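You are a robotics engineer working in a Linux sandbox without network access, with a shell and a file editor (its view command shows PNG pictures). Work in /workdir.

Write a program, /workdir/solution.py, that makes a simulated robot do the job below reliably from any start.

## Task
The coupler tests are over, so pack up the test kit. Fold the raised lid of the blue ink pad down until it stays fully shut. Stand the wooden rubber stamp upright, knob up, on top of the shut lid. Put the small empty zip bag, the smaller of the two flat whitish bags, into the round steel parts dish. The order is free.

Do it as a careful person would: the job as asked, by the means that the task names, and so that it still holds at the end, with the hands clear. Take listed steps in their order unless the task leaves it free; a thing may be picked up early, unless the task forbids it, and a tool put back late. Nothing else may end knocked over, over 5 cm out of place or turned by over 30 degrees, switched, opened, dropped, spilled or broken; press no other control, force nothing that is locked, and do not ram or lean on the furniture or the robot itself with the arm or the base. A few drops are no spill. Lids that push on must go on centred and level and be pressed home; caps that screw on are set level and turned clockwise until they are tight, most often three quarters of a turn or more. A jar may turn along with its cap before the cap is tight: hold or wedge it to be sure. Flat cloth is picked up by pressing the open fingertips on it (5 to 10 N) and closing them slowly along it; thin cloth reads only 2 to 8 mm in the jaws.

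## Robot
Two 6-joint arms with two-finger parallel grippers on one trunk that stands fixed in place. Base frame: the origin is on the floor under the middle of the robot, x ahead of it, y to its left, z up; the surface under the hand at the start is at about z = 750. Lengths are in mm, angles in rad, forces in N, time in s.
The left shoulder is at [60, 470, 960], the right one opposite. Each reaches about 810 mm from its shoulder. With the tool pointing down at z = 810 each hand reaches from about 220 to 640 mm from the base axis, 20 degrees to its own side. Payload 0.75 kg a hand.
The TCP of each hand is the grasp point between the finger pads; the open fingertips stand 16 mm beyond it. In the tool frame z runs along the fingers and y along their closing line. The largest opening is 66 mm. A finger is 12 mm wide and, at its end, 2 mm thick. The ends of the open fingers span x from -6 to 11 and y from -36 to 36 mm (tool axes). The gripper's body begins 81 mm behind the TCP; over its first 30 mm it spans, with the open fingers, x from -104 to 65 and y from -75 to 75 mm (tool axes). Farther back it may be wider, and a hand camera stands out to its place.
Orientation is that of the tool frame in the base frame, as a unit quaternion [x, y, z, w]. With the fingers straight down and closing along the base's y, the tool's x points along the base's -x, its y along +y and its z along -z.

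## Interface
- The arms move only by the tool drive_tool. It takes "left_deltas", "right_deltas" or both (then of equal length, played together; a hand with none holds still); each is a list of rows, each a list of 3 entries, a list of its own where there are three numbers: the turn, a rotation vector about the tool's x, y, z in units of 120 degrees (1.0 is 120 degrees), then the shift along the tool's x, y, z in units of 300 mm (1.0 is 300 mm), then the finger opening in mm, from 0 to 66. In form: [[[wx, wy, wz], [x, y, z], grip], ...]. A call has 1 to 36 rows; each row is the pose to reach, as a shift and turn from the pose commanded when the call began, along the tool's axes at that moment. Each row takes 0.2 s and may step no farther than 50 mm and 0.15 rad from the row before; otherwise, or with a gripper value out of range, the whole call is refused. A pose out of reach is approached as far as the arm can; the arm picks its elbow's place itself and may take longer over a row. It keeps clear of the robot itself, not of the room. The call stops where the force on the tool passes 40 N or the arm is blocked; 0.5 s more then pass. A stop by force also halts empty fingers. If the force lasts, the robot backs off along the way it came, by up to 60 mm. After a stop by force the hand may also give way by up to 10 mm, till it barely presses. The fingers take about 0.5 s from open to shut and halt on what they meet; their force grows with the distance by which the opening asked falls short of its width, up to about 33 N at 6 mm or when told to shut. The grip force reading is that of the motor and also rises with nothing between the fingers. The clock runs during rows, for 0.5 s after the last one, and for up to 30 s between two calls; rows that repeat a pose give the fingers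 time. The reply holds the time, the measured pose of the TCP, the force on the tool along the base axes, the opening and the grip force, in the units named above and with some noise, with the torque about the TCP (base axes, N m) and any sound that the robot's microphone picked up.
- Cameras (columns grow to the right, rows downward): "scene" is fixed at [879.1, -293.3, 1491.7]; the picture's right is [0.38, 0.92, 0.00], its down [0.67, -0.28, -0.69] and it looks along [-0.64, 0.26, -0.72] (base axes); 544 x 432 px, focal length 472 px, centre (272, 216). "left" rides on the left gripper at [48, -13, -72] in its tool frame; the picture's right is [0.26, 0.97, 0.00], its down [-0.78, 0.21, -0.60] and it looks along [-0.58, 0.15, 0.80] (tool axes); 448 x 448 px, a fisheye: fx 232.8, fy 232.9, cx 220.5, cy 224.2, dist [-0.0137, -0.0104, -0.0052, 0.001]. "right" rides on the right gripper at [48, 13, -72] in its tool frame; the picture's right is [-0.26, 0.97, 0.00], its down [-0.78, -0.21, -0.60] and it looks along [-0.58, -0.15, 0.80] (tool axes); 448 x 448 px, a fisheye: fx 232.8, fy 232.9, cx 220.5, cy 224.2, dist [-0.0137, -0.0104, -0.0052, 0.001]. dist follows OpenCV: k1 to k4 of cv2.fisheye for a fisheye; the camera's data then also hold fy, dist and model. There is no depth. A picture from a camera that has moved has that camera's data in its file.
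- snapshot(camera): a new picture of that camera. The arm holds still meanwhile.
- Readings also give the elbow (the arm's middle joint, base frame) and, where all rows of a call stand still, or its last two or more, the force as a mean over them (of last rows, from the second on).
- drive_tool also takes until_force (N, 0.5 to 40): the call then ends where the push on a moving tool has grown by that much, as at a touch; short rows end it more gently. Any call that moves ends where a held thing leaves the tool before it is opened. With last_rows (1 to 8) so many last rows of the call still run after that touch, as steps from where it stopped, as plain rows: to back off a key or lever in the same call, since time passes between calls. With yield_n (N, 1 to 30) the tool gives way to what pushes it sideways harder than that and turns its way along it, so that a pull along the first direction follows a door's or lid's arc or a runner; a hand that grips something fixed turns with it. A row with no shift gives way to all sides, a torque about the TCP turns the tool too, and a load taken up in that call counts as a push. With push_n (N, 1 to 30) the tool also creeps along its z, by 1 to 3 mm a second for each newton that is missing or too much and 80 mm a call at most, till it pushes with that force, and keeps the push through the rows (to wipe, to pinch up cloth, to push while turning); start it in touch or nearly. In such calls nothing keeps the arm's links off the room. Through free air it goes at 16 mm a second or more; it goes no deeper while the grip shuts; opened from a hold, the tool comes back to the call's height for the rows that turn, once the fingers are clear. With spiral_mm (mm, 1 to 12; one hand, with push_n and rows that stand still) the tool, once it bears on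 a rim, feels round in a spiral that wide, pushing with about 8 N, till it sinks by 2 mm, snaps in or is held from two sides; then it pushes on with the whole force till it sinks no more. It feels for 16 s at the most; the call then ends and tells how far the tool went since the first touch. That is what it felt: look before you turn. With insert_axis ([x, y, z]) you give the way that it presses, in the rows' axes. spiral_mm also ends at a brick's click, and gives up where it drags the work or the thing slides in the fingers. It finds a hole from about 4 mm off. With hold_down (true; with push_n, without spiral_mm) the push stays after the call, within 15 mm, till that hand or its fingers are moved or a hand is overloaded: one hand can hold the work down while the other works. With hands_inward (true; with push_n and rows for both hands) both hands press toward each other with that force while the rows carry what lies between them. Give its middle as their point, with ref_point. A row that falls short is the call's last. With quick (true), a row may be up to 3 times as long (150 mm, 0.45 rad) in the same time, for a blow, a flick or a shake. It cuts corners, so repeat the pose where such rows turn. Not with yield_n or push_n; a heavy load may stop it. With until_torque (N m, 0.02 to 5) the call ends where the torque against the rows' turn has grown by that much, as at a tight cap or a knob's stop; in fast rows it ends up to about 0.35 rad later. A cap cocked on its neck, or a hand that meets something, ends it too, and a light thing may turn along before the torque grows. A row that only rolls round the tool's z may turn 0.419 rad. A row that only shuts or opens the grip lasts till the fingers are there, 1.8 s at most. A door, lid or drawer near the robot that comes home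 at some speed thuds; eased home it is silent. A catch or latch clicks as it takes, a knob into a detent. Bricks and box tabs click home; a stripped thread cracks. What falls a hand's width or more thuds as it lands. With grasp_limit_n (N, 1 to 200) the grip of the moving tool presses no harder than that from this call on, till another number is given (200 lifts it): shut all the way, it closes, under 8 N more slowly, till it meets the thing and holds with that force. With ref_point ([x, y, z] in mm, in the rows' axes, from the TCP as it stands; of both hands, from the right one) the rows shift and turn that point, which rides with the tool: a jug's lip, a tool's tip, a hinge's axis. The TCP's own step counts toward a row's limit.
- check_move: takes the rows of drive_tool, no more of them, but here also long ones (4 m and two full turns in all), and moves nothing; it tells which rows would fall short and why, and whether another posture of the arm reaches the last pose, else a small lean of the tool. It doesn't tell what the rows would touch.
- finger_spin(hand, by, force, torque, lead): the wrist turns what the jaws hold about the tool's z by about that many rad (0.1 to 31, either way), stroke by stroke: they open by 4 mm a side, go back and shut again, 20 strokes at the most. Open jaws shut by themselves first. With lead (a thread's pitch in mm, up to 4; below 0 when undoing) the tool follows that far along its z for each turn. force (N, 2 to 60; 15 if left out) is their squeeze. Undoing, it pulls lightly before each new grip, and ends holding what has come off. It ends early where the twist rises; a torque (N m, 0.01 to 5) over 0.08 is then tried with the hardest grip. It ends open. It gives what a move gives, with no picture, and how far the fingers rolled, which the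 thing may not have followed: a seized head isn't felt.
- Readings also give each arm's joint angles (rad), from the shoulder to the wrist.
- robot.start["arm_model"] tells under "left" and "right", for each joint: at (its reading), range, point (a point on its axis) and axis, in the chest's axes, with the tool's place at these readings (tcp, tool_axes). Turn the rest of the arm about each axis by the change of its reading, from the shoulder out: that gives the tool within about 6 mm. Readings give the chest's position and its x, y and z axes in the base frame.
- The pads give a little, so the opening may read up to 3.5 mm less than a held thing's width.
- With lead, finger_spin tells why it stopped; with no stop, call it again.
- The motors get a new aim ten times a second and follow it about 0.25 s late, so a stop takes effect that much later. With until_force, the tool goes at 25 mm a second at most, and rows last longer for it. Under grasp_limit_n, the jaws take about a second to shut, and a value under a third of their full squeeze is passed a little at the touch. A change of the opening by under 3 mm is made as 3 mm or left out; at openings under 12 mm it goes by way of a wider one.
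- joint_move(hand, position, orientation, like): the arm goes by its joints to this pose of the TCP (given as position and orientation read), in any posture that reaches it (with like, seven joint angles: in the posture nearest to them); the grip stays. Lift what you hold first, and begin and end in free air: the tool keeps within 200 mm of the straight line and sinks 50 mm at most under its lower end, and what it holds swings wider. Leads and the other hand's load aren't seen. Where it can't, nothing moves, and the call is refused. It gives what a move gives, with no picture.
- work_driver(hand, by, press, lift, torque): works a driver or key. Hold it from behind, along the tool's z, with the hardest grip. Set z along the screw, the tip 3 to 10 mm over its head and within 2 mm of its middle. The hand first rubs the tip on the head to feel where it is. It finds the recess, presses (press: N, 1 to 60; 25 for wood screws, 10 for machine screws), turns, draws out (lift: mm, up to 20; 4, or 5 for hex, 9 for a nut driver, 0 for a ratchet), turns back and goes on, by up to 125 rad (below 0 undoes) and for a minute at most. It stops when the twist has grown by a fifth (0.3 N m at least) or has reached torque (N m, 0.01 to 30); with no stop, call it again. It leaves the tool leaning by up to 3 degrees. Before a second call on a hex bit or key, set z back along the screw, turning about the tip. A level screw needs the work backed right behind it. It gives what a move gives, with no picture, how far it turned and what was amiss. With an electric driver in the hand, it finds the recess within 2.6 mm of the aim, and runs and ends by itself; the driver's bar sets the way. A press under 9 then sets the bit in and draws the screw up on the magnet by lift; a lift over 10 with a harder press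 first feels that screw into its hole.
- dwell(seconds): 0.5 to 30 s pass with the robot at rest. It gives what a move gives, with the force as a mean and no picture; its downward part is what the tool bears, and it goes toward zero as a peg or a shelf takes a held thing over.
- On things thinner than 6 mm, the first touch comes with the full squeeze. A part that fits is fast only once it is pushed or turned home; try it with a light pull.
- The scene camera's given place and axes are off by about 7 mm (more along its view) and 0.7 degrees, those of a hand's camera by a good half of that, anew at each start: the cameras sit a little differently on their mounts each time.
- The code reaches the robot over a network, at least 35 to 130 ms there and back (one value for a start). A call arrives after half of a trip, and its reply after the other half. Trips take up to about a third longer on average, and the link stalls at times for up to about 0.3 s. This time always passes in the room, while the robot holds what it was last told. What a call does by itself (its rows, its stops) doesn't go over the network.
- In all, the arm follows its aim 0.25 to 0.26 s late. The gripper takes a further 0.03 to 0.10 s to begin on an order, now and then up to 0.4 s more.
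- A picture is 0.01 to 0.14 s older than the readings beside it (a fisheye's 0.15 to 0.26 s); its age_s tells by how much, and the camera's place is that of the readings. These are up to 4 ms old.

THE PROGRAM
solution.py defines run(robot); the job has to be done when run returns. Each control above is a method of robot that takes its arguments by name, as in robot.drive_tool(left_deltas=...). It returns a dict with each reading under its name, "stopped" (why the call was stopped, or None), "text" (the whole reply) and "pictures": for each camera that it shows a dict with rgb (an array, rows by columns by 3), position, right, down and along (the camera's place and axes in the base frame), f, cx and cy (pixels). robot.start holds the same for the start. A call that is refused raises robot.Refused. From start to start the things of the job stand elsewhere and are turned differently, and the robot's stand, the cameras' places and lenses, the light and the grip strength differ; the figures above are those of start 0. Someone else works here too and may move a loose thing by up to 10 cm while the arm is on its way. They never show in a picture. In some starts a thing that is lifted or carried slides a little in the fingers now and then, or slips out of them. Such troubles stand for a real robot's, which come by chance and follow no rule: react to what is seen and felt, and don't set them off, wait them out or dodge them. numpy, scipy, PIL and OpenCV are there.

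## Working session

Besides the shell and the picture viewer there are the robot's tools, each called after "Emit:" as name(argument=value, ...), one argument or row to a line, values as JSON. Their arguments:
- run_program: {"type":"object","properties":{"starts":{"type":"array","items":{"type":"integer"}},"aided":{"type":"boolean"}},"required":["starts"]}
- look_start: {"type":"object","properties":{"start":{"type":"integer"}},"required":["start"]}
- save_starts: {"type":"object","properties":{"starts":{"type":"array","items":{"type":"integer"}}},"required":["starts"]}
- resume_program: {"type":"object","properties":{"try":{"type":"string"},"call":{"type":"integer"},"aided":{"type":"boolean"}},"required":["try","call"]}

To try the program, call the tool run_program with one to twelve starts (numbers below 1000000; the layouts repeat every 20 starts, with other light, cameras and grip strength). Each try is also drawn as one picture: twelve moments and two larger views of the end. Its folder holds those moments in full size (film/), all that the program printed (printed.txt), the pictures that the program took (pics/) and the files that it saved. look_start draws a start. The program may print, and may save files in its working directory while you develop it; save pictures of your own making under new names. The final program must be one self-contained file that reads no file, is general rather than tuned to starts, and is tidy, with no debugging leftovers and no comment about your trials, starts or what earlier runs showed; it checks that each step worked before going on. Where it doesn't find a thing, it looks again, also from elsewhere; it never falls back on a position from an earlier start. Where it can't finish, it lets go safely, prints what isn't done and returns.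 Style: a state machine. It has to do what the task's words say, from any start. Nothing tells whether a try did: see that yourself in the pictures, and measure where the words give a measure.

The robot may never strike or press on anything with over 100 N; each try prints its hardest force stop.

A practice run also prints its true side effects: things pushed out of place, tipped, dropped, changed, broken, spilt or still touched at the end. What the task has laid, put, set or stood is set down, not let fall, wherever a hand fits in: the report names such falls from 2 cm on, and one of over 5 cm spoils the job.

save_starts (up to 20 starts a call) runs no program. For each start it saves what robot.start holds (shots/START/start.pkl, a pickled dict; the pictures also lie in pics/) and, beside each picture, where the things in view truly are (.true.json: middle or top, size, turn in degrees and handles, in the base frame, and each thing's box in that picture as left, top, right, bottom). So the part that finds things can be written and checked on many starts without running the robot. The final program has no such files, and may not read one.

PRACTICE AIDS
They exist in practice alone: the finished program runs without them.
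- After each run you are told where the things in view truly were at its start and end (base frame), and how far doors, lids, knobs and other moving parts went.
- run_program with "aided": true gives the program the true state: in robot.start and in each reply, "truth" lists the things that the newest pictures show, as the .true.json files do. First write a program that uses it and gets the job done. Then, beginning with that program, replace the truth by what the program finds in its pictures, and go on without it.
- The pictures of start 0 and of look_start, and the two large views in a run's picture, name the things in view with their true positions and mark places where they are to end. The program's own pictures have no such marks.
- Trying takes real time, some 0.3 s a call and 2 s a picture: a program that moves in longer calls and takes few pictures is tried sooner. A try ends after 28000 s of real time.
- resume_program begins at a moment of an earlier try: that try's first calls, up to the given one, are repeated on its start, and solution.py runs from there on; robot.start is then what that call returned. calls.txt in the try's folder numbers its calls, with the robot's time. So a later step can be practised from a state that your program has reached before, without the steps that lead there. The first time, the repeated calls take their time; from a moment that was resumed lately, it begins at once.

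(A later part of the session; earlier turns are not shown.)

```bash
cd /workdir && cat build.sh && wc -l src/* && cat src/a_geo.py src/b_see.py
```

```text
#!/bin/sh
cd /workdir; cat src/a_geo.py src/b_see.py src/c_arm.py src/d_job.py > solution.py
[ "$1" = dev ] && cat src/z_dev.py >> solution.py
python3 -c "import solution" && wc -l solution.py
   47 src/a_geo.py
  564 src/b_see.py
  178 src/c_arm.py
  457 src/d_job.py
   73 src/z_dev.py
 1319 total
import copy
import math

import cv2
import numpy as np
from scipy import ndimage
from scipy.optimize import least_squares
from scipy.spatial import cKDTree
from scipy.spatial.transform import Rotation

UP = np.array([0.0, 0.0, 1.0])
DESK = 750.0
MAT = 753.0


def unit(v):
    return v / np.linalg.norm(v, axis=-1, keepdims=True)


def turn(vector):
    return Rotation.from_rotvec(vector).as_matrix()


def turn_of(matrix):
    return Rotation.from_matrix(matrix).as_rotvec()


def heading(angle):
    return np.array([np.cos(angle), np.sin(angle), 0.0])


def wrap(angle):
    return (angle + np.pi) % (2 * np.pi) - np.pi


def box(xs, ys, zs):
    return np.array([[x, y, z] for x in xs for y in ys for z in zs], float)


def lathe(profile, sides=24):
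    angles = np.arange(sides) * 2 * np.pi / sides
    return np.array([[r * np.cos(a), r * np.sin(a), z] for r, z in profile for a in angles])


def sample(image, pixels):
    """Bilinear values of an image at an array of pixel places."""
    return ndimage.map_coordinates(image, [pixels[..., 1], pixels[..., 0]], order=1, mode="nearest")


# ---------------------------------------------------------------- pictures

FINGERTIP = 16.0
FINGER_OUTLINE = np.array([[14.8, 15.2, -14.0], [9.5, 0.0, 16.0], [-0.6, 0.0, 16.0], [-11.0, 2.6, -14.0]])
FINGER_BLADE = np.vstack([FINGER_OUTLINE, [[18, 25, -33], [18, 5, -33], [-26, 6, -50], [-26, 25, -50]]])
FINGER_ROOT = np.vstack([lathe([(24, 5), (24, 58)], 12)[:, [0, 2, 1]] + [6, 0, -56], box((-34, 20), (4, 70), (-75,))])


def finger(points, side, gap):
    """Points of one finger in the tool frame at the given opening."""
    return (points + [0, gap / 2, 0]) * [1, side, 1]


class View:
    """A picture, its camera, and the colour cues in which things stand out."""

    def __init__(self, picture):
        self.rgb = picture["rgb"].astype(np.float32)
        self.axes = Rotation.from_matrix(np.array([picture[k] for k in ("right", "down", "along")]).T).as_matrix()
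        self.eye = np.array(picture["position"], float)
        self.focal = np.array([picture["f"], picture.get("fy", picture["f"])])
        self.centre = np.array([picture["cx"], picture["cy"]])
        self.dist = picture["dist"] if picture.get("model") == "fisheye" else None
        self.pivot = self.eye
        self.doubt = np.diag([0.012, 0.012, 9.0]) ** 2
        red, green, blue = cv2.split(cv2.GaussianBlur(self.rgb, (0, 0), 0.7))
        warm, top = (red + green) / 2, np.maximum(np.maximum(red, green), blue)
        yellow = (warm - blue) / np.sqrt(np.maximum(warm, blue) + 10)
        self.cues = {"yellow": yellow, "cold": -yellow, "dark": -np.sqrt(top + 5),
                     "white": np.log(np.minimum(red, green) + 20),
                     "red": (red - green - np.maximum(green - blue, 0)) / np.sqrt(red + 10)}
        self.usable = np.zeros(top.shape, np.float32)
        self.usable[2:-2, 2:-2] = 1
        if self.dist is not None:
            rows, columns = np.indices(top.shape)
            self.usable[np.hypot(columns - self.centre[0], rows - self.centre[1]) > 1.07 * self.focal[0]] = 0

    def bend(self, angle):
        s, k = angle * angle, self.dist
        return 1 + s * (k[0] + s * (k[1] + s * (k[2] + s * k[3])))

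    def pixels(self, points):
        p = (points - self.eye) @ self.axes
        if self.dist is None:
            return self.centre + self.focal * p[..., :2] / np.maximum(p[..., 2:], 1.0)
        radius = np.hypot(p[..., 0], p[..., 1]) + 1e-9
        angle = np.minimum(np.arctan2(radius, p[..., 2]), 1.6)
        return self.centre + self.focal * p[..., :2] * (angle * self.bend(angle) / radius)[..., None]

    def on_level(self, pixels, height):
        """Where the rays of these pixels meet a level plane; very far off if they miss it."""
        flat = (pixels - self.centre) / self.focal
        depth = np.ones(flat.shape[:-1])
        if self.dist is not None:
            radius = np.minimum(np.linalg.norm(flat, axis=-1), 1.2) + 1e-9
            angle = radius
            for _ in range(5):
                angle = radius / self.bend(angle)
            depth = radius / np.tan(angle)
        rays = np.concatenate([flat, depth[..., None]], -1) @ self.axes.T
        return self.eye + rays * ((height - self.eye[2]) / np.minimum(rays[..., 2:], -1e-3))

    def shifted(self, tilt, shift):
        """The same picture with its camera turned about the pivot and shifted."""
        other = copy.copy(self)
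        other.axes, other.pivot = turn(tilt) @ self.axes, self.pivot + shift
        other.eye = other.pivot + turn(tilt) @ (self.eye - self.pivot)
        return other

    def corrected(self, error):
        """The same picture with an error of tilt (about x and y) and of height put right."""
        return self.shifted(np.r_[error[:2], 0], error[2] * UP)

    def plan(self, cue, places, fine, coarse):
        """A cue seen from above on a map of places, less its wider surroundings (in cells); and where it is seen."""
        pixels = self.pixels(places)
        seen = (sample(self.usable, pixels) > 0.99).astype(np.float32)
        values = sample(self.cues[cue], pixels) * seen
        near, wide = (cv2.GaussianBlur(values, (0, 0), s) / (cv2.GaussianBlur(seen, (0, 0), s) + 1e-6)
                      for s in (fine, coarse))
        return (near - wide) * seen, seen

    def hide(self, parts, margin=3):
        """Marks what these convex parts cover as not to be looked at."""
        mask = np.zeros(self.usable.shape, np.uint8)
        for part in parts:
            chords = part[:, None, None] + np.linspace(0, 0.5, 4)[:, None] * (part[None, :, None] - part[:, None, None])
            pixels = np.clip(self.pixels(chords.reshape(-1, 3)), -2000, 2000)
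            cv2.fillConvexPoly(mask, cv2.convexHull(pixels.round().astype(np.int32)), 1)
        self.usable[cv2.dilate(mask, np.ones((2 * margin + 1,) * 2, np.uint8)) > 0] = 0

    def slopes(self, cue, blur):
        """Smoothed gradient of a cue along the columns and the rows."""
        return [g * self.usable for g in np.gradient(cv2.GaussianBlur(self.cues[cue], (0, 0), blur))[::-1]]

    def normals(self, points, ways):
        """Pixels of outline points and the outward normals there."""
        pixels = self.pixels(points)
        along = unit(self.pixels(points + 0.2 * ways) - pixels + 1e-9)
        return pixels, np.stack([along[..., 1], -along[..., 0]], -1)

    def edges(self, cue, contrast, pixels, normals, reach):
        """Offset and strength (0 to 1) of the nearest outward fall of a cue, and where it can be seen."""
        steps = np.arange(-reach - 1, reach + 1.01, 0.5)
        values = sample(self.cues[cue], pixels[:, None] + steps[:, None] * normals[:, None])
        fall, steps = (values[:, :-4] - values[:, 4:]) / 2, steps[2:-2]
        rows = np.arange(len(pixels))
        best = np.argmax(fall * np.exp(-0.5 * (steps / reach) ** 2), 1)
        for _ in range(3):
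            best = np.clip(best, 1, len(steps) - 2)
            before, peak, after = (fall[rows, best + k] for k in (-1, 0, 1))
            offset = steps[best] + 0.5 * np.clip(0.5 * (before - after) / np.minimum(before - 2 * peak + after, -1e-6), -1, 1)
            best = best + np.argmax([before, peak, after], 0) - 1
        seen = (sample(self.usable, pixels) > 0.99) & (sample(self.usable, pixels + offset[:, None] * normals) > 0.99)
        return offset, np.clip(peak / contrast, 0, 1) * seen, seen


def mount_offset(view, tcp, rotation, gap):
    """How far a hand camera sits from its given place (tool axes), judged by the fingers; with a score."""
    starts, ends = [], []
    for side in (-1, 1):
        chain = finger(FINGER_OUTLINE, side, gap)[::-side]
        for a, b, count in zip(chain, chain[1:], (12, 5, 12)):
            starts += [a + (b - a) * (k + 1) / (count + 1) for k in range(count)]
            ends += [unit(b - a)] * count
    points, ways = np.array(starts) @ rotation.T + tcp, np.array(ends) @ rotation.T

    def outline(offset):
        return view.normals(points - rotation @ offset, ways)

    pixels, normals = (a.reshape(2, -1, 2) for a in outline(np.zeros(3)))
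    shifts = grid(26, 2)
    falls = fall_along(view.slopes("dark", 2.0), pixels + shifts[:, None, None], normals)
    middles = pixels.mean(1) + shifts[np.clip(falls, -0.3, 1).mean(2).argmax(0)]
    offset = least_squares(lambda o: np.r_[(outline(o)[0].reshape(2, -1, 2).mean(1) - middles).ravel(), o / 3],
                           np.zeros(3)).x
    for reach in (5, 3, 2):
        pixels, normals = outline(offset)
        miss, weight, _ = view.edges("dark", 1.5, pixels, normals, reach)
        found = pixels + miss[:, None] * normals
        offset = least_squares(lambda o: np.r_[((outline(o)[0] - found) * normals).sum(1) * weight, o / 5],
                               offset, loss="cauchy").x
    return offset, float(np.mean(weight * np.exp(-miss ** 2 / 2)))


def grid(half, step):
    ticks = np.arange(-np.floor(half / step), np.floor(half / step) + 1) * step
    return np.stack(np.meshgrid(ticks, ticks), -1).reshape(-1, 2)


def chart(middle, half, cell):
    """A square map of level places about a point, with x along its columns and y along its rows."""
    flat = grid(half, cell)
    return (np.pad(flat, ((0, 0), (0, 1))) + middle).reshape(-1, math.isqrt(len(flat)), 3)


def robust(misses):
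    return np.sign(misses) * np.sqrt(np.log1p(misses ** 2))


def level(before, view, spot):
    """Tilt and height error of a hand camera, from how the desk's grain moved between two pictures; or None."""
    places = chart(spot, 90, 0.6)
    spread = np.array([0.06, 0.06, 6, 0.01, 0.01, 0.01, 1.5, 1.5, 0.7])

    def cameras(values):
        error = values * spread
        return before.corrected(error).shifted(error[3:6], error[6:]), view.corrected(error)

    def misses(values):
        first, second = cameras(values)
        return np.r_[robust((first.pixels(second.on_level(now, spot[2])) - then).ravel() / soft), values]

    values = np.zeros(9)
    for soft, levels in ((1.0, 2), (0.4, 0), (0.3, 0)):
        pair, grains, both = cameras(values), [], 1
        for camera in pair:
            grain, seen = camera.plan("white", places, 1.0, 5.0)
            grain /= np.sqrt(cv2.GaussianBlur(grain ** 2, (0, 0), 10)) + 0.003
            grains.append(np.clip(128 + 40 * grain, 0, 255).astype(np.uint8))
            both = both * cv2.erode(seen, np.ones((25, 25), np.uint8))
        marks = cv2.goodFeaturesToTrack(grains[0], 450, 0.1, 9, mask=both.astype(np.uint8), blockSize=15)
        if marks is None or len(marks) < 60:
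            return None
        moved, _, unlike = cv2.calcOpticalFlowPyrLK(*grains, marks, None, winSize=(25, 25), maxLevel=levels)
        good = unlike.ravel() <= np.percentile(unlike, 70)
        then, now = (camera.pixels(places[0, 0] + 0.6 * np.pad(cells[good, 0], ((0, 0), (0, 1))))
                     for camera, cells in zip(pair, (marks, moved)))
        result = least_squares(misses, values)
        values = result.x
    return (values * spread)[:3] if np.median(np.abs(result.fun)) < 0.6 else None


def fall_along(slopes, pixels, normals):
    return -(sample(slopes[0], pixels) * normals[..., 0] + sample(slopes[1], pixels) * normals[..., 1])


def silhouette(parts, view, spacing):
    """Samples along the outline of a union of convex parts, each as two vertex numbers and a share between them."""
    points = np.vstack(parts)
    forward = unit(points.mean(0) - view.eye)
    across = unit(np.cross(view.axes[:, 1], forward))
    local = (points - view.eye) @ np.array([across, np.cross(forward, across), forward]).T
    local[:, 2] = np.maximum(local[:, 2], 5.0)
    flat = (view.focal[0] * local[:, :2] / local[:, 2:]).astype(np.float32)
    pixels = view.pixels(points)
    first = np.cumsum([0] + [len(part) for part in parts])
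    hulls = [a + cv2.convexHull(flat[a:b], returnPoints=False).ravel() for a, b in zip(first, first[1:])]
    samples = []
    for hull in hulls:
        after = np.roll(hull, -1)
        lengths = np.linalg.norm(pixels[after] - pixels[hull], axis=1) + 1e-6
        ends = np.cumsum(lengths)
        at = np.arange(min(spacing, ends[-1]) / 2, ends[-1], spacing)
        edge = np.searchsorted(ends, at)
        i, j, share = hull[edge], after[edge], 1 - (ends[edge] - at) / lengths[edge]
        spots = local[i] + share[:, None] * (local[j] - local[i])
        spots = view.focal[0] * spots[:, :2] / spots[:, 2:]
        outside = np.ones(len(spots), bool)
        for other in hulls:
            if other is not hull:
                corners = flat[other]
                sides = unit(np.roll(corners, -1, 0) - corners + 1e-6)
                gaps = spots[:, None] - corners
                outside &= (sides[:, 0] * gaps[..., 1] - sides[:, 1] * gaps[..., 0]).min(1) < -0.3
        samples.append((i[outside], j[outside], share[outside, None]))
    return [np.concatenate(column) for column in zip(*samples)]


# ---------------------------------------------------------------- things

X, Y, Z, YAW, ROLL, PITCH, LID = range(7)


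def attitude(pose):
    return Rotation.from_euler("ZXY", pose[YAW:LID]).as_matrix()


def pose_of(position, rotation):
    return np.r_[position, Rotation.from_matrix(rotation).as_euler("ZXY"), 0]


class Thing:
    """A known shape. Its pose is x, y, z, yaw, roll, pitch and the angle of a lid."""

    cue, contrast, least_score = "cold", 1.0, 0.5
    yaws = np.radians(np.arange(0, 360, 12))
    leeway = np.array([40, 40, 0, 0.5, 0, 0, 0])

    def __init__(self):
        self.pose, self.lost = None, True

    @property
    def sure_score(self):
        return self.least_score + 0.2

    def shape(self, pose):
        return self.solids

    def parts(self, pose):
        rotation = attitude(pose)
        return [part @ rotation.T + pose[:3] for part in self.shape(pose)]

    def stances(self):
        """The ways it is expected to rest, as z, roll, pitch and lid angle."""
        return [(self.height, 0, 0, 0)]

    def odd_stances(self):
        """Other ways it can rest."""
        return []

    def search(self, view, thorough=False, near=None):
        """The best sighting in a view, or None."""
        spots = view.on_level(peaks(*self.hints(view), 25).astype(float), self.middle)
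        spots = [spot for spot in spots if on_desk(spot) and (near is None or apart(spot, near) < 190)]
        guesses = []
        for z, roll, pitch, lid in self.stances() + self.odd_stances() * thorough:
            for yaw in self.yaws:
                pose = np.array([0, 0, z, yaw, roll, pitch, lid])
                points = np.vstack(self.parts(pose))
                middle = (points.min(0) + points.max(0)) / 2
                guesses += [pose + np.pad((view.on_level(view.pixels(spot), middle[2]) - middle)[:2], (0, 5))
                            for spot in spots[:12]]
        return best_fit(view, self, guesses, 42.0, 6)

    def variants(self):
        return [self.pose]

    def refind(self, view):
        """A sighting at its last place or, failing that, near it; or None."""
        here = best_of([fit(view, self, self.pose), best_fit(view, self, self.variants(), 14.0, 2)], self.least_score)
        if here and here.score > self.sure_score:
            return here
        return best_of([here, self.search(view, near=self.pose)])


class Pad(Thing):
    """The origin is under the middle of the tray; the hinge runs along its x, on the side of its +y."""

    name, height, middle = "ink pad", DESK, DESK + 22
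    contrast, least_score = 1.2, 0.6
    hinge, lid_length, top = np.array([0.0, 36.0, 9.0]), 70.5, 18.0
    fixed = [box((-54.7, 54.7), (-35, 35.3), (0, 9)), box((-51, 51), (-31, 31), (1, 14)),
             box((-41, -25), (33, 38.5), (6.5, 11.5)), box((25, 41), (33, 38.5), (6.5, 11.5))]
    lid = box((-54.7, 54.7), (-lid_length, -0.5), (0, 8.5))
    shut = False

    @property
    def leeway(self):
        return np.array([40, 40, 0, 0.5, 0, 0, 0 if self.shut else 0.3])

    def shape(self, pose):
        return self.fixed + [self.lid @ turn([-pose[LID], 0, 0]).T + self.hinge]

    def stances(self):
        return [(DESK, 0, 0, np.radians(110) if self.pose is None else self.pose[LID])]

    def variants(self):
        return [self.pose + np.eye(7)[LID] * change for change in np.radians([0] if self.shut else [0, -5, 5, -10, 10])]

    def odd_stances(self):
        return [(DESK, 0, 0, angle) for angle in np.radians([] if self.shut else [0, 25, 50, 80, 110, 140, 170])]

    @property
    def forward(self):
        """The level way from the hinge to the front of the tray."""
        return heading(self.pose[YAW] - np.pi / 2)

    @property
    def pivot(self):
        return self.pose[:3] + attitude(self.pose) @ self.hinge

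    def hints(self, view):
        return cv2.GaussianBlur(np.clip(view.cues["cold"] - 1.5, 0, 2) * view.usable, (0, 0), 9), 0.3


class Stamp(Thing):
    """The origin is the middle of the knob; z points from the block to the knob."""

    name, foot, knob = "rubber stamp", 64.0, 14.5
    height, middle = DESK + foot, DESK + 35
    cue, contrast, least_score = "yellow", 0.45, 0.55
    yaws = np.radians(np.arange(0, 180, 15))
    solids = [box((-30.3, 30.3), (-14.4, 14.4), (-58, -45.3)), lathe([(8, -45), (5.5, -31)], 12),
              lathe([(5.5, -31), (6.7, -18)], 12),
              lathe([(6.7, -18), (11.8, -9), (14.1, -2), (13.5, 4), (11.8, 9), (6, 12)])]

    def stances(self):
        return [(self.height, 0, 0, 0)] if self.pose is None else [(self.pose[Z], *self.pose[ROLL:])]

    def odd_stances(self):
        on_side = [(DESK + self.knob, roll, 0, 0) for roll in np.radians([90, -90])]
        return on_side + [(DESK + self.knob, 0, pitch, 0) for pitch in np.radians([108, -108])]

    def hints(self, view):
        yellow = view.cues["yellow"]
        around = cv2.medianBlur(np.clip(yellow * 16, 0, 255).astype(np.uint8), 91).astype(np.float32) / 16
        return cv2.GaussianBlur(np.clip(yellow - np.maximum(around, 2), 0, 3) * view.usable, (0, 0), 4), 0.25


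class Block(Stamp):
    """The part of a held stamp that shows clearly below the fingers."""

    solids = Stamp.solids[:1]
    leeway = np.array([1.5, 1.5, 4, 0.25, 0.1, 0.1, 0])


class Dish(Thing):
    """The origin is the middle of the rim."""

    name, height, middle, floor, radius = "steel dish", DESK + 41, DESK + 30, DESK + 14, 75.5
    contrast, least_score = 0.5, 0.45
    yaws, leeway = [0.0], np.array([40, 40, 0, 0, 0, 0, 0])
    solids = [lathe([(radius, 0)], 48)]

    def hints(self, view):
        """Votes, on a map of the desk, of the edges from grey to wood for the middle of a rim."""
        cell = 3.0
        places = np.stack(np.meshgrid(np.arange(60, 860, cell), np.arange(-800, 800, cell), [self.height]), -1)[:, :, 0]
        pixels = view.pixels(places)
        plan = cv2.GaussianBlur(sample(view.cues["cold"], pixels), (0, 0), 1.0)
        slopes = np.array(np.gradient(plan)[::-1]) * sample(view.usable, pixels)
        slopes /= np.maximum(np.hypot(*slopes), self.contrast)
        offsets = np.array(np.meshgrid(*[np.arange(-30, 31) * cell] * 2))
        distance = np.hypot(*offsets) + 1e-6
        ring = np.exp(-0.5 * ((distance - self.radius) / 3) ** 2)
        votes = -sum(cv2.filter2D(s, -1, o / distance * ring / ring.sum()) for s, o in zip(slopes, offsets))
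        spots = view.on_level(np.stack(np.indices(view.usable.shape)[::-1], -1), self.middle)
        return sample(votes, (spots[..., :2] - places[0, 0, :2]) / cell), 0.15


class Sighting:
    """A fitted pose with its score, and the tilt and height error of the camera that it implies."""

    def __init__(self, pose, score, error=np.zeros(3), doubt=None):
        self.pose, self.score, self.error, self.doubt = pose, score, error, doubt


def fit(view, thing, pose, doubt=None):
    """Draws a thing's outline onto the edges in a view, letting the camera's tilt and height give as well."""
    free = np.flatnonzero(thing.leeway)
    spread = np.linalg.cholesky(view.doubt if doubt is None else doubt)

    def unpack(values):
        moved = pose.copy()
        moved[free] += values[4:] * thing.leeway[free]
        return moved, spread @ values[:3]

    def parts(values):
        moved, error = unpack(values)
        tilt = turn([error[0], error[1], 0])
        return [(part - view.pivot - error[2] * UP) @ tilt + view.pivot for part in thing.parts(moved)]

    def misses(values):
        points = np.vstack(parts(values))
        gaps = view.pixels(points[i] + share * (points[j] - points[i])) - found
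        miss = ((gaps * normals).sum(1) + 0.35 * values[3]) / soft
        return np.r_[robust(miss) * soft * weight, values]

    values = np.zeros(4 + len(free))
    nearness = max(1.0, view.focal[0] / np.linalg.norm(np.vstack(parts(values)).mean(0) - view.eye) / 1.3)
    for reach in (9 * nearness, 5 * nearness, 3, 2):
        now = parts(values)
        i, j, share = silhouette(now, view, 3.0)
        points = np.vstack(now)
        pixels, normals = view.normals(points[i] + share * (points[j] - points[i]), unit(points[j] - points[i]))
        offset, strength, seen = view.edges(thing.cue, thing.contrast, pixels, normals, reach)
        if strength.sum() < 8:
            return Sighting(pose, 0.0)
        found, soft = pixels + offset[:, None] * normals, reach / 2.5
        weight = strength * min(2.0, 12 / np.sqrt(np.sum(strength ** 2)))
        result = least_squares(misses, values, method="lm", max_nfev=60)
        values = result.x
    score = np.sum(strength * np.exp(-0.35 * offset ** 2 / nearness)) / max(seen.sum(), 0.6 * len(seen))
    covariance = np.linalg.inv(result.jac.T @ result.jac)[:3, :3]
    moved, error = unpack(values)
    return Sighting(moved, float(score), error, spread @ covariance @ spread.T)


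def match(view, thing, slopes, pose, half):
    """Shifts a pose over the desk to where its outline lies best on edges; with a measure of how well."""
    parts = thing.parts(pose)
    points = np.vstack(parts)
    step = max(2.5 * np.linalg.norm(points.mean(0) - view.eye) / view.focal[0], half / 14)
    shifts = np.pad(grid(half, step), ((0, 0), (0, 1)))
    i, j, share = silhouette(parts, view, max(3.0, np.ptp(view.pixels(points), axis=0).sum() / 28))
    rim = points[i] + share * (points[j] - points[i])
    normals = view.normals(rim, unit(points[j] - points[i]))[1]
    falls = fall_along(slopes, view.pixels(rim + shifts[:, None]), normals)
    scores = np.clip(falls / (0.7 * thing.contrast), -0.3, 1).mean(1)
    return scores.max(), pose + np.pad(shifts[scores.argmax()], (0, 4))


def best_fit(view, thing, guesses, half, count):
    """The best sighting that comes of the most promising of some guessed poses, or None."""
    slopes = view.slopes(thing.cue, 1.8)
    ranked = sorted((match(view, thing, slopes, pose, half) for pose in guesses), key=lambda entry: -entry[0])
    return best_of([fit(view, thing, pose) for _, pose in ranked[:count]], thing.least_score)


def best_of(sightings, least=0.0):
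    return max((s for s in sightings if s and s.score > least), key=lambda s: s.score, default=None)


def peaks(image, least, window):
    """Columns and rows of the local maxima of an image, the highest first."""
    rows, columns = np.nonzero((image == cv2.dilate(image, np.ones((window, window), np.uint8))) & (image > least))
    return np.c_[columns, rows][np.argsort(-image[rows, columns])]


def on_desk(spot):
    return 170 < spot[0] < 800 and abs(spot[1]) < 720


def apart(a, b):
    return float(np.hypot(a[0] - b[0], a[1] - b[1]))


class Bag:
    """Clear film with a white rim and a white band; a red stripe runs along the edge on the side of its +x."""

    name, least_score, sure_score, cell = "zip bag", 0.42, 0.62, 1.5
    half_length, half_width, band, stripe = 22.5, 26.0, 2.3, 19.0

    def __init__(self):
        self.pose, self.lost, self.creased = None, True, False

    def pattern(self, yaw):
        """How the flat bag looks from above in the white and in the red cue, and the window to compare in."""
        x, y, _ = np.moveaxis(chart(np.zeros(3), 45, self.cell / 3) @ turn(yaw * UP), -1, 0)
        outside = np.maximum(np.abs(x) - self.half_length, np.abs(y) - self.half_width)
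        red = (np.abs(x - self.stripe) < 1.1) & (outside < 0)
        white = (outside < 0) * (1.0 + 0.8 * (outside > -1.2) + 0.9 * (np.abs(x - self.band) < 2) - 2.5 * red)
        images = [image.astype(np.float32) for image in (white, red)]
        window = (outside[::3, ::3] < 7).astype(np.float32)
        return [(cv2.GaussianBlur(i, (0, 0), 3.5) - cv2.GaussianBlur(i, (0, 0), 15))[::3, ::3] * window
                for i in images], window

    def rim_share(self, view, pose):
        """How much of the worst of the three white sides shows lighter inside than outside."""
        shares = []
        for angle, distance in ((np.pi, self.half_length), (np.pi / 2, self.half_width), (-np.pi / 2, self.half_width)):
            out = heading(pose[YAW] + angle)
            line = pose[:3] + np.linspace(-15, 15, 11)[:, None] * np.cross(UP, out)
            pixels = view.pixels(line + (distance + np.arange(-4.0, 7.5))[:, None, None] * out)
            values, seen = sample(view.cues["white"], pixels), sample(view.usable, pixels).min(0) > 0.99
            lighter = values[:7].max(0) - values[8:].max(0) > 0.012
            shares.append((np.sum(lighter & seen) + 0.5 * np.sum(~seen)) / len(seen))
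        return min(shares)

    def find_flat(self, view, near, within):
        places = chart(near[:3], within + 40, self.cell)
        plans = [view.plan(cue, places, 0.8, 5.0)[0] for cue in ("white", "red")]
        yaws, layers = np.radians(np.arange(0, 360, 6)), []
        for yaw in yaws:
            patterns, window = self.pattern(yaw)
            layers.append(sum(share * cv2.filter2D(plan, -1, pattern / np.linalg.norm(pattern))
                              / np.sqrt(np.abs(cv2.filter2D(plan ** 2 + floor ** 2, -1, window)))
                              for plan, pattern, floor, share in zip(plans, patterns, (0.008, 0.05), (0.6, 0.4))))
        scores, turns, sightings = np.max(layers, 0), np.argmax(layers, 0), []
        for column, row in peaks(scores, self.least_score, 9)[:20]:
            pose = np.r_[places[row, column], yaws[turns[row, column]], 0, 0, 0]
            if on_desk(pose):
                sightings.append(Sighting(pose, scores[row, column] * min(1.0, 0.5 + 0.65 * self.rim_share(view, pose))))
        return best_of(sightings, self.least_score)

    def find_stripe(self, view, near, within):
        """A creased bag, by its thin red line and the white lines beside it; near gives the height too."""
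        places = chart(near[:3] + 5 * UP, within + 30, 1.0)
        pixels = view.pixels(places)
        seen = cv2.erode((sample(view.usable, pixels) > 0.99).astype(np.uint8), np.ones((5, 5), np.uint8))
        disk = cv2.getStructuringElement(cv2.MORPH_ELLIPSE, (9, 9))
        red, white = (cv2.morphologyEx(sample(view.cues[cue], pixels), cv2.MORPH_TOPHAT, disk) * seen
                      for cue in ("red", "white"))
        line = (red > 1.0) & (sample(view.cues["red"], pixels) > 1.0)
        count, labels = cv2.connectedComponents(cv2.dilate(line.astype(np.uint8), disk))
        sightings = []
        for label in range(1, count):
            piece = line & (labels == label)
            middle, length = places[piece].mean(0), np.linalg.norm(np.ptp(places[piece], axis=0))
            if 10 < length < 70 and apart(middle, near) < within:
                film = np.clip(white - 0.05, 0, 0.15) * (np.linalg.norm(places - middle, axis=-1) < 42) + 1e-6
                toward = np.average(places - middle, (0, 1), np.dstack([film] * 3))
                middle += toward * min(1.3, 16 / (np.linalg.norm(toward) + 1e-6))
                score = self.sure_score * min(1.0, 0.6 + red[piece].sum() / 400)
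                sightings.append(Sighting(np.r_[middle[:2], near[2], 0, 0, 0, 0], score))
        return best_of(sightings, self.least_score)

    def search(self, view, thorough=False):
        middle = np.array([480.0, -150.0, MAT])
        flat = self.find_flat(view, middle, 380)
        return best_of([flat, self.find_stripe(view, middle, 380)]) if self.creased else flat

    def refind(self, view):
        """A sighting at its last place or, if it is a clear one, near it; or None."""
        flat = self.find_flat(view, self.pose, 130)
        if flat and flat.score > 0.55:
            return flat
        here = self.find_flat(view, self.pose, 0)
        if here and here.score > 0.48 or not self.creased:
            return here
        return self.find_stripe(view, self.pose, 130) or here
```

```bash
cd /workdir && cat src/c_arm.py src/z_dev.py
```

```text
# ---------------------------------------------------------------- arms

OPEN = 66.0
DOWN = np.diag([-1.0, 1.0, -1.0])
WRIST, MOST_LEAN, MOST_ROLL = 200.0, np.radians(48), np.radians(155)
TRAVEL = DESK + 165
FRICTION = 5.5, 8.0
FIRST_DOUBT, LEAST_DOUBT = np.diag([0.05, 0.05, 6.0]) ** 2, np.diag([0.006, 0.006, 1.0]) ** 2


class Setback(Exception):
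    """A step did not go as planned."""


def filled(part, count=6):
    """Points all through a convex part."""
    i, j = np.triu_indices(len(part), 1)
    return (part[i] + np.linspace(0, 1, count)[:, None, None] * (part[j] - part[i])).reshape(-1, 3)


def hand_parts(gap):
    return [finger(part, side, gap) for part in (FINGER_BLADE, FINGER_ROOT) for side in (-1, 1)]


class Arm:
    """One arm. Its poses are the readings, corrected by the tilt and height error that its camera has found."""

    def __init__(self, robot, name):
        self.robot, self.name = robot, name
        start = robot.start
        self.shoulder = start["chest position"] + np.array(start["arm_model"][name]["point"][1]) @ start["chest axes"]
        self.home = np.array([280.0, self.shoulder[1], DESK + 250])
        self.error, self.doubt = np.zeros(3), FIRST_DOUBT
        self.mount, self.mount_score = np.zeros(3), 0.0
        self.read(start)
        self.aim, self.grip = self.reading, self.gap

    def read(self, reply):
        self.reading = (np.array(reply[self.name + "_position"], float),
                        Rotation.from_quat(reply[self.name + "_orientation"]).as_matrix())
        self.gap = float(np.clip(reply[self.name + "_finger_gap"], 0, OPEN))
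        self.push = reply.get(self.name + "_mean force", reply[self.name + "_ft_force"])[2]

    @property
    def tilt(self):
        return turn([self.error[0], self.error[1], 0])

    @property
    def position(self):
        return self.reading[0] + self.error[2] * UP

    @property
    def rotation(self):
        return self.tilt @ self.reading[1]

    def view_of(self, picture):
        """A picture of this hand's camera, placed by the fingers in it and by the known error."""
        view = View(picture)
        tcp, rotation = self.reading
        if self.gap > 32 and self.mount_score < 0.85:
            mount, score = mount_offset(view, tcp, rotation, self.gap)
            if score > max(self.mount_score, 0.3):
                self.mount, self.mount_score = mount, score
        view.eye, view.pivot, view.doubt = view.eye + rotation @ self.mount, tcp, self.doubt
        view.hide([part @ rotation.T + tcp for part in hand_parts(self.gap)])
        return view.corrected(self.error)

    def look(self):
        return self.view_of(self.robot.snapshot(camera=self.name)["pictures"][self.name])

    def correct(self, error, doubt=0.0):
        self.error, self.doubt = self.error + error, doubt + LEAST_DOUBT

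    def bearing(self, point):
        return np.arctan2(point[1] - self.shoulder[1], point[0] - self.shoulder[0])

    def pointing(self, point, lean=0.0, roll=0.0):
        """The tool pointing down at a place, leaning away from the shoulder and rolled about its own z."""
        return turn(self.bearing(point) * UP) @ turn([0, -lean, 0]) @ DOWN @ turn(roll * UP)

    def roll_for(self, point, way):
        """The roll that brings the camera to this side of the fingers, as far as the wrist allows."""
        return float(np.clip(wrap(self.bearing(point) + np.pi - np.arctan2(way[1], way[0])), -MOST_ROLL, MOST_ROLL))

    def reaches(self, position, rotation, stretch=598.0):
        return np.linalg.norm(position - WRIST * self.tilt.T @ rotation[:, 2] - self.shoulder) < stretch

    def lean_for(self, *points):
        """The least lean with which these places of the TCP are in easy reach; infinite if there is none."""
        for lean in np.linspace(0, MOST_LEAN, 49):
            if all(self.reaches(point, self.pointing(point, lean), min(560 + 50 * lean, 594)) for point in points):
                return lean
        return np.inf

    def drive(self, aims, grip=None):
        """Plays a list of aims, given as the readings count."""
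        self.grip = self.grip if grip is None else float(grip)
        for first in range(0, len(aims), 36):
            (origin, axes), before = self.aim, self.reading[0]
            rows = [[(turn_of(axes.T @ rotation) / np.radians(120)).tolist(),
                     ((position - origin) @ axes / 300).tolist(), self.grip]
                    for position, rotation in aims[first:first + 36]]
            reply = self.robot.drive_tool(**{self.name + "_deltas": rows})
            self.read(reply)
            self.aim = aims[first + len(rows) - 1]
            share = min(1.0, np.linalg.norm(self.reading[0] - before) / 500)
            self.doubt = (1 - share) * self.doubt + share * FIRST_DOUBT
            if reply["stopped"] or np.linalg.norm(self.aim[0] - self.reading[0]) > 70:
                self.aim = self.reading
                raise Setback(f"the {self.name} arm was stopped: {reply['stopped'] or 'it fell short'}")

    def line(self, start, end, step):
        rotation = turn_of(start[1].T @ end[1])
        count = int(max(np.linalg.norm(end[0] - start[0]) / step, np.linalg.norm(rotation) / 0.13)) + 1
        return [(start[0] + (end[0] - start[0]) * k / count, start[1] @ turn(rotation * k / count))
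                for k in range(1, count + 1)]

    def go(self, *poses, step=35.0, grip=None):
        """Straight lines through the given poses."""
        aims = [self.aim]
        for position, rotation in poses:
            aims += self.line(aims[-1], (position - self.error[2] * UP, self.tilt.T @ rotation), step)
        self.drive(aims[1:] + [aims[-1]] * 2, grip)

    def nudge(self, position, rotation, step=8.0, grip=None):
        """Aims beyond a pose by the joints' present lag, unless that lag is from going the other way."""
        lag, twist = self.aim[0] - self.reading[0], turn_of(self.reading[1].T @ self.aim[1])
        climb = position[2] - self.position[2]
        if abs(climb) > 2.5 and climb * lag[2] < 0:
            lag, twist = np.zeros((2, 3))
        end = position - self.error[2] * UP + lag, self.tilt.T @ rotation @ turn(np.clip(twist, -0.03, 0.03))
        self.drive(self.line(self.aim, end, step) + [end], grip)

    def settle(self, position, rotation, within=2.0, step=8.0, grip=None):
        for _ in range(4):
            self.nudge(position, rotation, step, grip)
            if np.linalg.norm(position - self.position) < within:
                break

    def set_grip(self, *openings):
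        for opening in openings:
            self.drive([self.aim] * 3, opening)

    def rise(self, height, step=15.0):
        """Straight up to a height, if the tool is below it."""
        if self.position[2] < height - 3:
            lag = max(self.aim[0][2] - self.reading[0][2], 10.0)
            end = np.r_[self.aim[0][:2], height - self.error[2] + lag], self.aim[1]
            self.drive(self.line(self.aim, end, step) + [end] * 2)

    def travel(self, point, lean=0.0, roll=0.0, grip=None):
        """Up, across and down to a pose, by a way on which the wrist never passes its end."""
        self.rise(TRAVEL - 15, 25.0)
        _, tip, spin = Rotation.from_matrix(self.pointing(self.position).T @ self.rotation).as_euler("XYZ")
        start, end = (np.r_[place[:2], max(place[2], TRAVEL)] for place in (self.position, point))
        poses = []
        for share in np.arange(1, 5) / 4:
            place = start + share * (end - start)
            needed = min(self.lean_for(place), MOST_LEAN)
            poses.append((place, self.pointing(place, max(share * (lean + tip) - tip, needed), spin + share * (roll - spin))))
        self.go(*poses, (point, self.pointing(point, lean, roll)), step=45.0, grip=grip)

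    def park(self):
        if apart(self.position, self.home) > 40 or self.position[2] < TRAVEL:
            self.travel(self.home)

    def touch_down(self, lowest, force):
        """Sinks in small steps until the tool stalls and pushes so much beyond the friction; tells if it did."""
        limit, stalled = np.clip(self.push, *FRICTION) + force, 0
        while self.position[2] > lowest:
            before = self.position[2]
            self.drive([(self.aim[0] - 2.0 * UP, self.aim[1])] * 3)
            stalled = stalled + 1 if before - self.position[2] < 0.9 else 0
            if self.push > limit + (0 if stalled else 2.5) or stalled > 25:
                return True
        return False


# ---- dev harness
import pickle,traceback,functools
np.set_printoptions(suppress=True,precision=1,linewidth=170)
class Rec:
    def __init__(s,robot):
        s.r=robot; s.start=robot.start; s.Refused=robot.Refused; s.log=[('start',{},robot.start)]
    def __getattr__(s,n):
        f=getattr(s.r,n)
        def call(**kw):
            try: r=f(**kw)
            except s.Refused as e:
                s.log.append((n,kw,str(e))); raise
            s.log.append((n,kw,r))
            x=[l for l in r['text'].split('\n') if not l.startswith(('left','right','chest','time_s'))]
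            if n=='drive_tool':
                h=list(kw)[0][:-7]
                note('   ',h[0],len(list(kw.values())[0]),np.array(r[h+'_position']),'gap',r[h+'_finger_gap'],'F',np.array(r.get(h+'_mean force',r[h+'_ft_force'])),*x)
            return r
        return call
OUT=None; REC=None
def note(*a): print(len(REC.log)-1,*a,file=OUT)
def traced(name):
    f=getattr(Job,name)
    @functools.wraps(f)
    def g(self):
        note('==',name,self.arm.name)
        try: return f(self)
        except Setback as e: note('!!',e); raise
    setattr(Job,name,g)
for n in 'survey choose search reach_lid fold_lid press_lid reach_stamp grip_stamp carry_stamp set_stamp check_stamp reach_bag pinch_bag carry_bag drop_bag check_bag recover review finish'.split(): traced(n)
def show(s): return s and (round(float(s.score),2),s.pose[:3],np.degrees(s.pose[3:]),'err',np.r_[np.degrees(s.error[:2]),s.error[2]])
SEEN=[]
def watched(cls,name):
    f=getattr(cls,name)
    def g(self,view,*a,**k):
        r=f(self,view,*a,**k); note(' >',self.name,name,*(show(r) or ['none'])); SEEN.append((len(REC.log)-1,self,view,r)); return r
    setattr(cls,name,g)
for c in(Thing,Bag):
    for n in('search','refind'): watched(c,n)
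watched(Bag,'find_stripe')
_level=level
def level(*a):
    r=_level(*a); note(' > level',None if r is None else np.r_[np.degrees(r[:2]),r[2]]); return r
_fit=fit
def fit(view,thing,pose,*a,**k):
    r=_fit(view,thing,pose,*a,**k)
    if isinstance(thing,Block) and not (SEEN and isinstance(SEEN[-1][1],Block) and SEEN[-1][0]==len(REC.log)-1): note(' > held',*show(r)[:3],'moved',r.pose[:3]-pose[:3],np.degrees(r.pose[3:6]-pose[3:6])); SEEN.append((len(REC.log)-1,thing,copy.deepcopy(view),r))
    return r
_run=run
def run(robot):
    global OUT,REC
    REC=Rec(robot)
    with open('out.txt','w') as OUT:
        try: _run(REC)
        except Exception: traceback.print_exc(file=OUT); raise
        finally:
            pickle.dump(REC.log,open('log.pkl','wb'))
            tiles=[]
            for k,th,v,s in SEEN:
                im=np.zeros((448,448,3),np.uint8); src=(v.rgb[...,::-1]*(0.6+0.4*v.usable[...,None])).astype(np.uint8)
                if s is not None:
                    if isinstance(th,Bag):
                        pts=box((-22.5,0,22.5),(-26,0,26),(0,))@turn(s.pose[3]*UP).T+s.pose[:3]
                        for p in v.pixels(pts): cv2.circle(src,tuple(int(a) for a in p+.5),2,(0,255,0),-1)
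                    else:
                        tilt=turn([s.error[0],s.error[1],0]); ps=[(p-v.pivot-s.error[2]*UP)@tilt+v.pivot for p in th.parts(s.pose)]
                        i,j,w=silhouette(ps,v,5); V=np.vstack(ps)
                        for p in v.pixels(V[i]+w*(V[j]-V[i])): cv2.circle(src,tuple(int(a) for a in p+.5),1,(0,255,0),-1)
                im=cv2.resize(src,(336,336),interpolation=cv2.INTER_AREA)
                cv2.putText(im,f'{k} {th.name} {s.score if s else 0:.2f}',(3,14),0,0.5,(0,255,255),1); tiles.append((k,im))
            pickle.dump(tiles,open('tiles.pkl','wb'))
```

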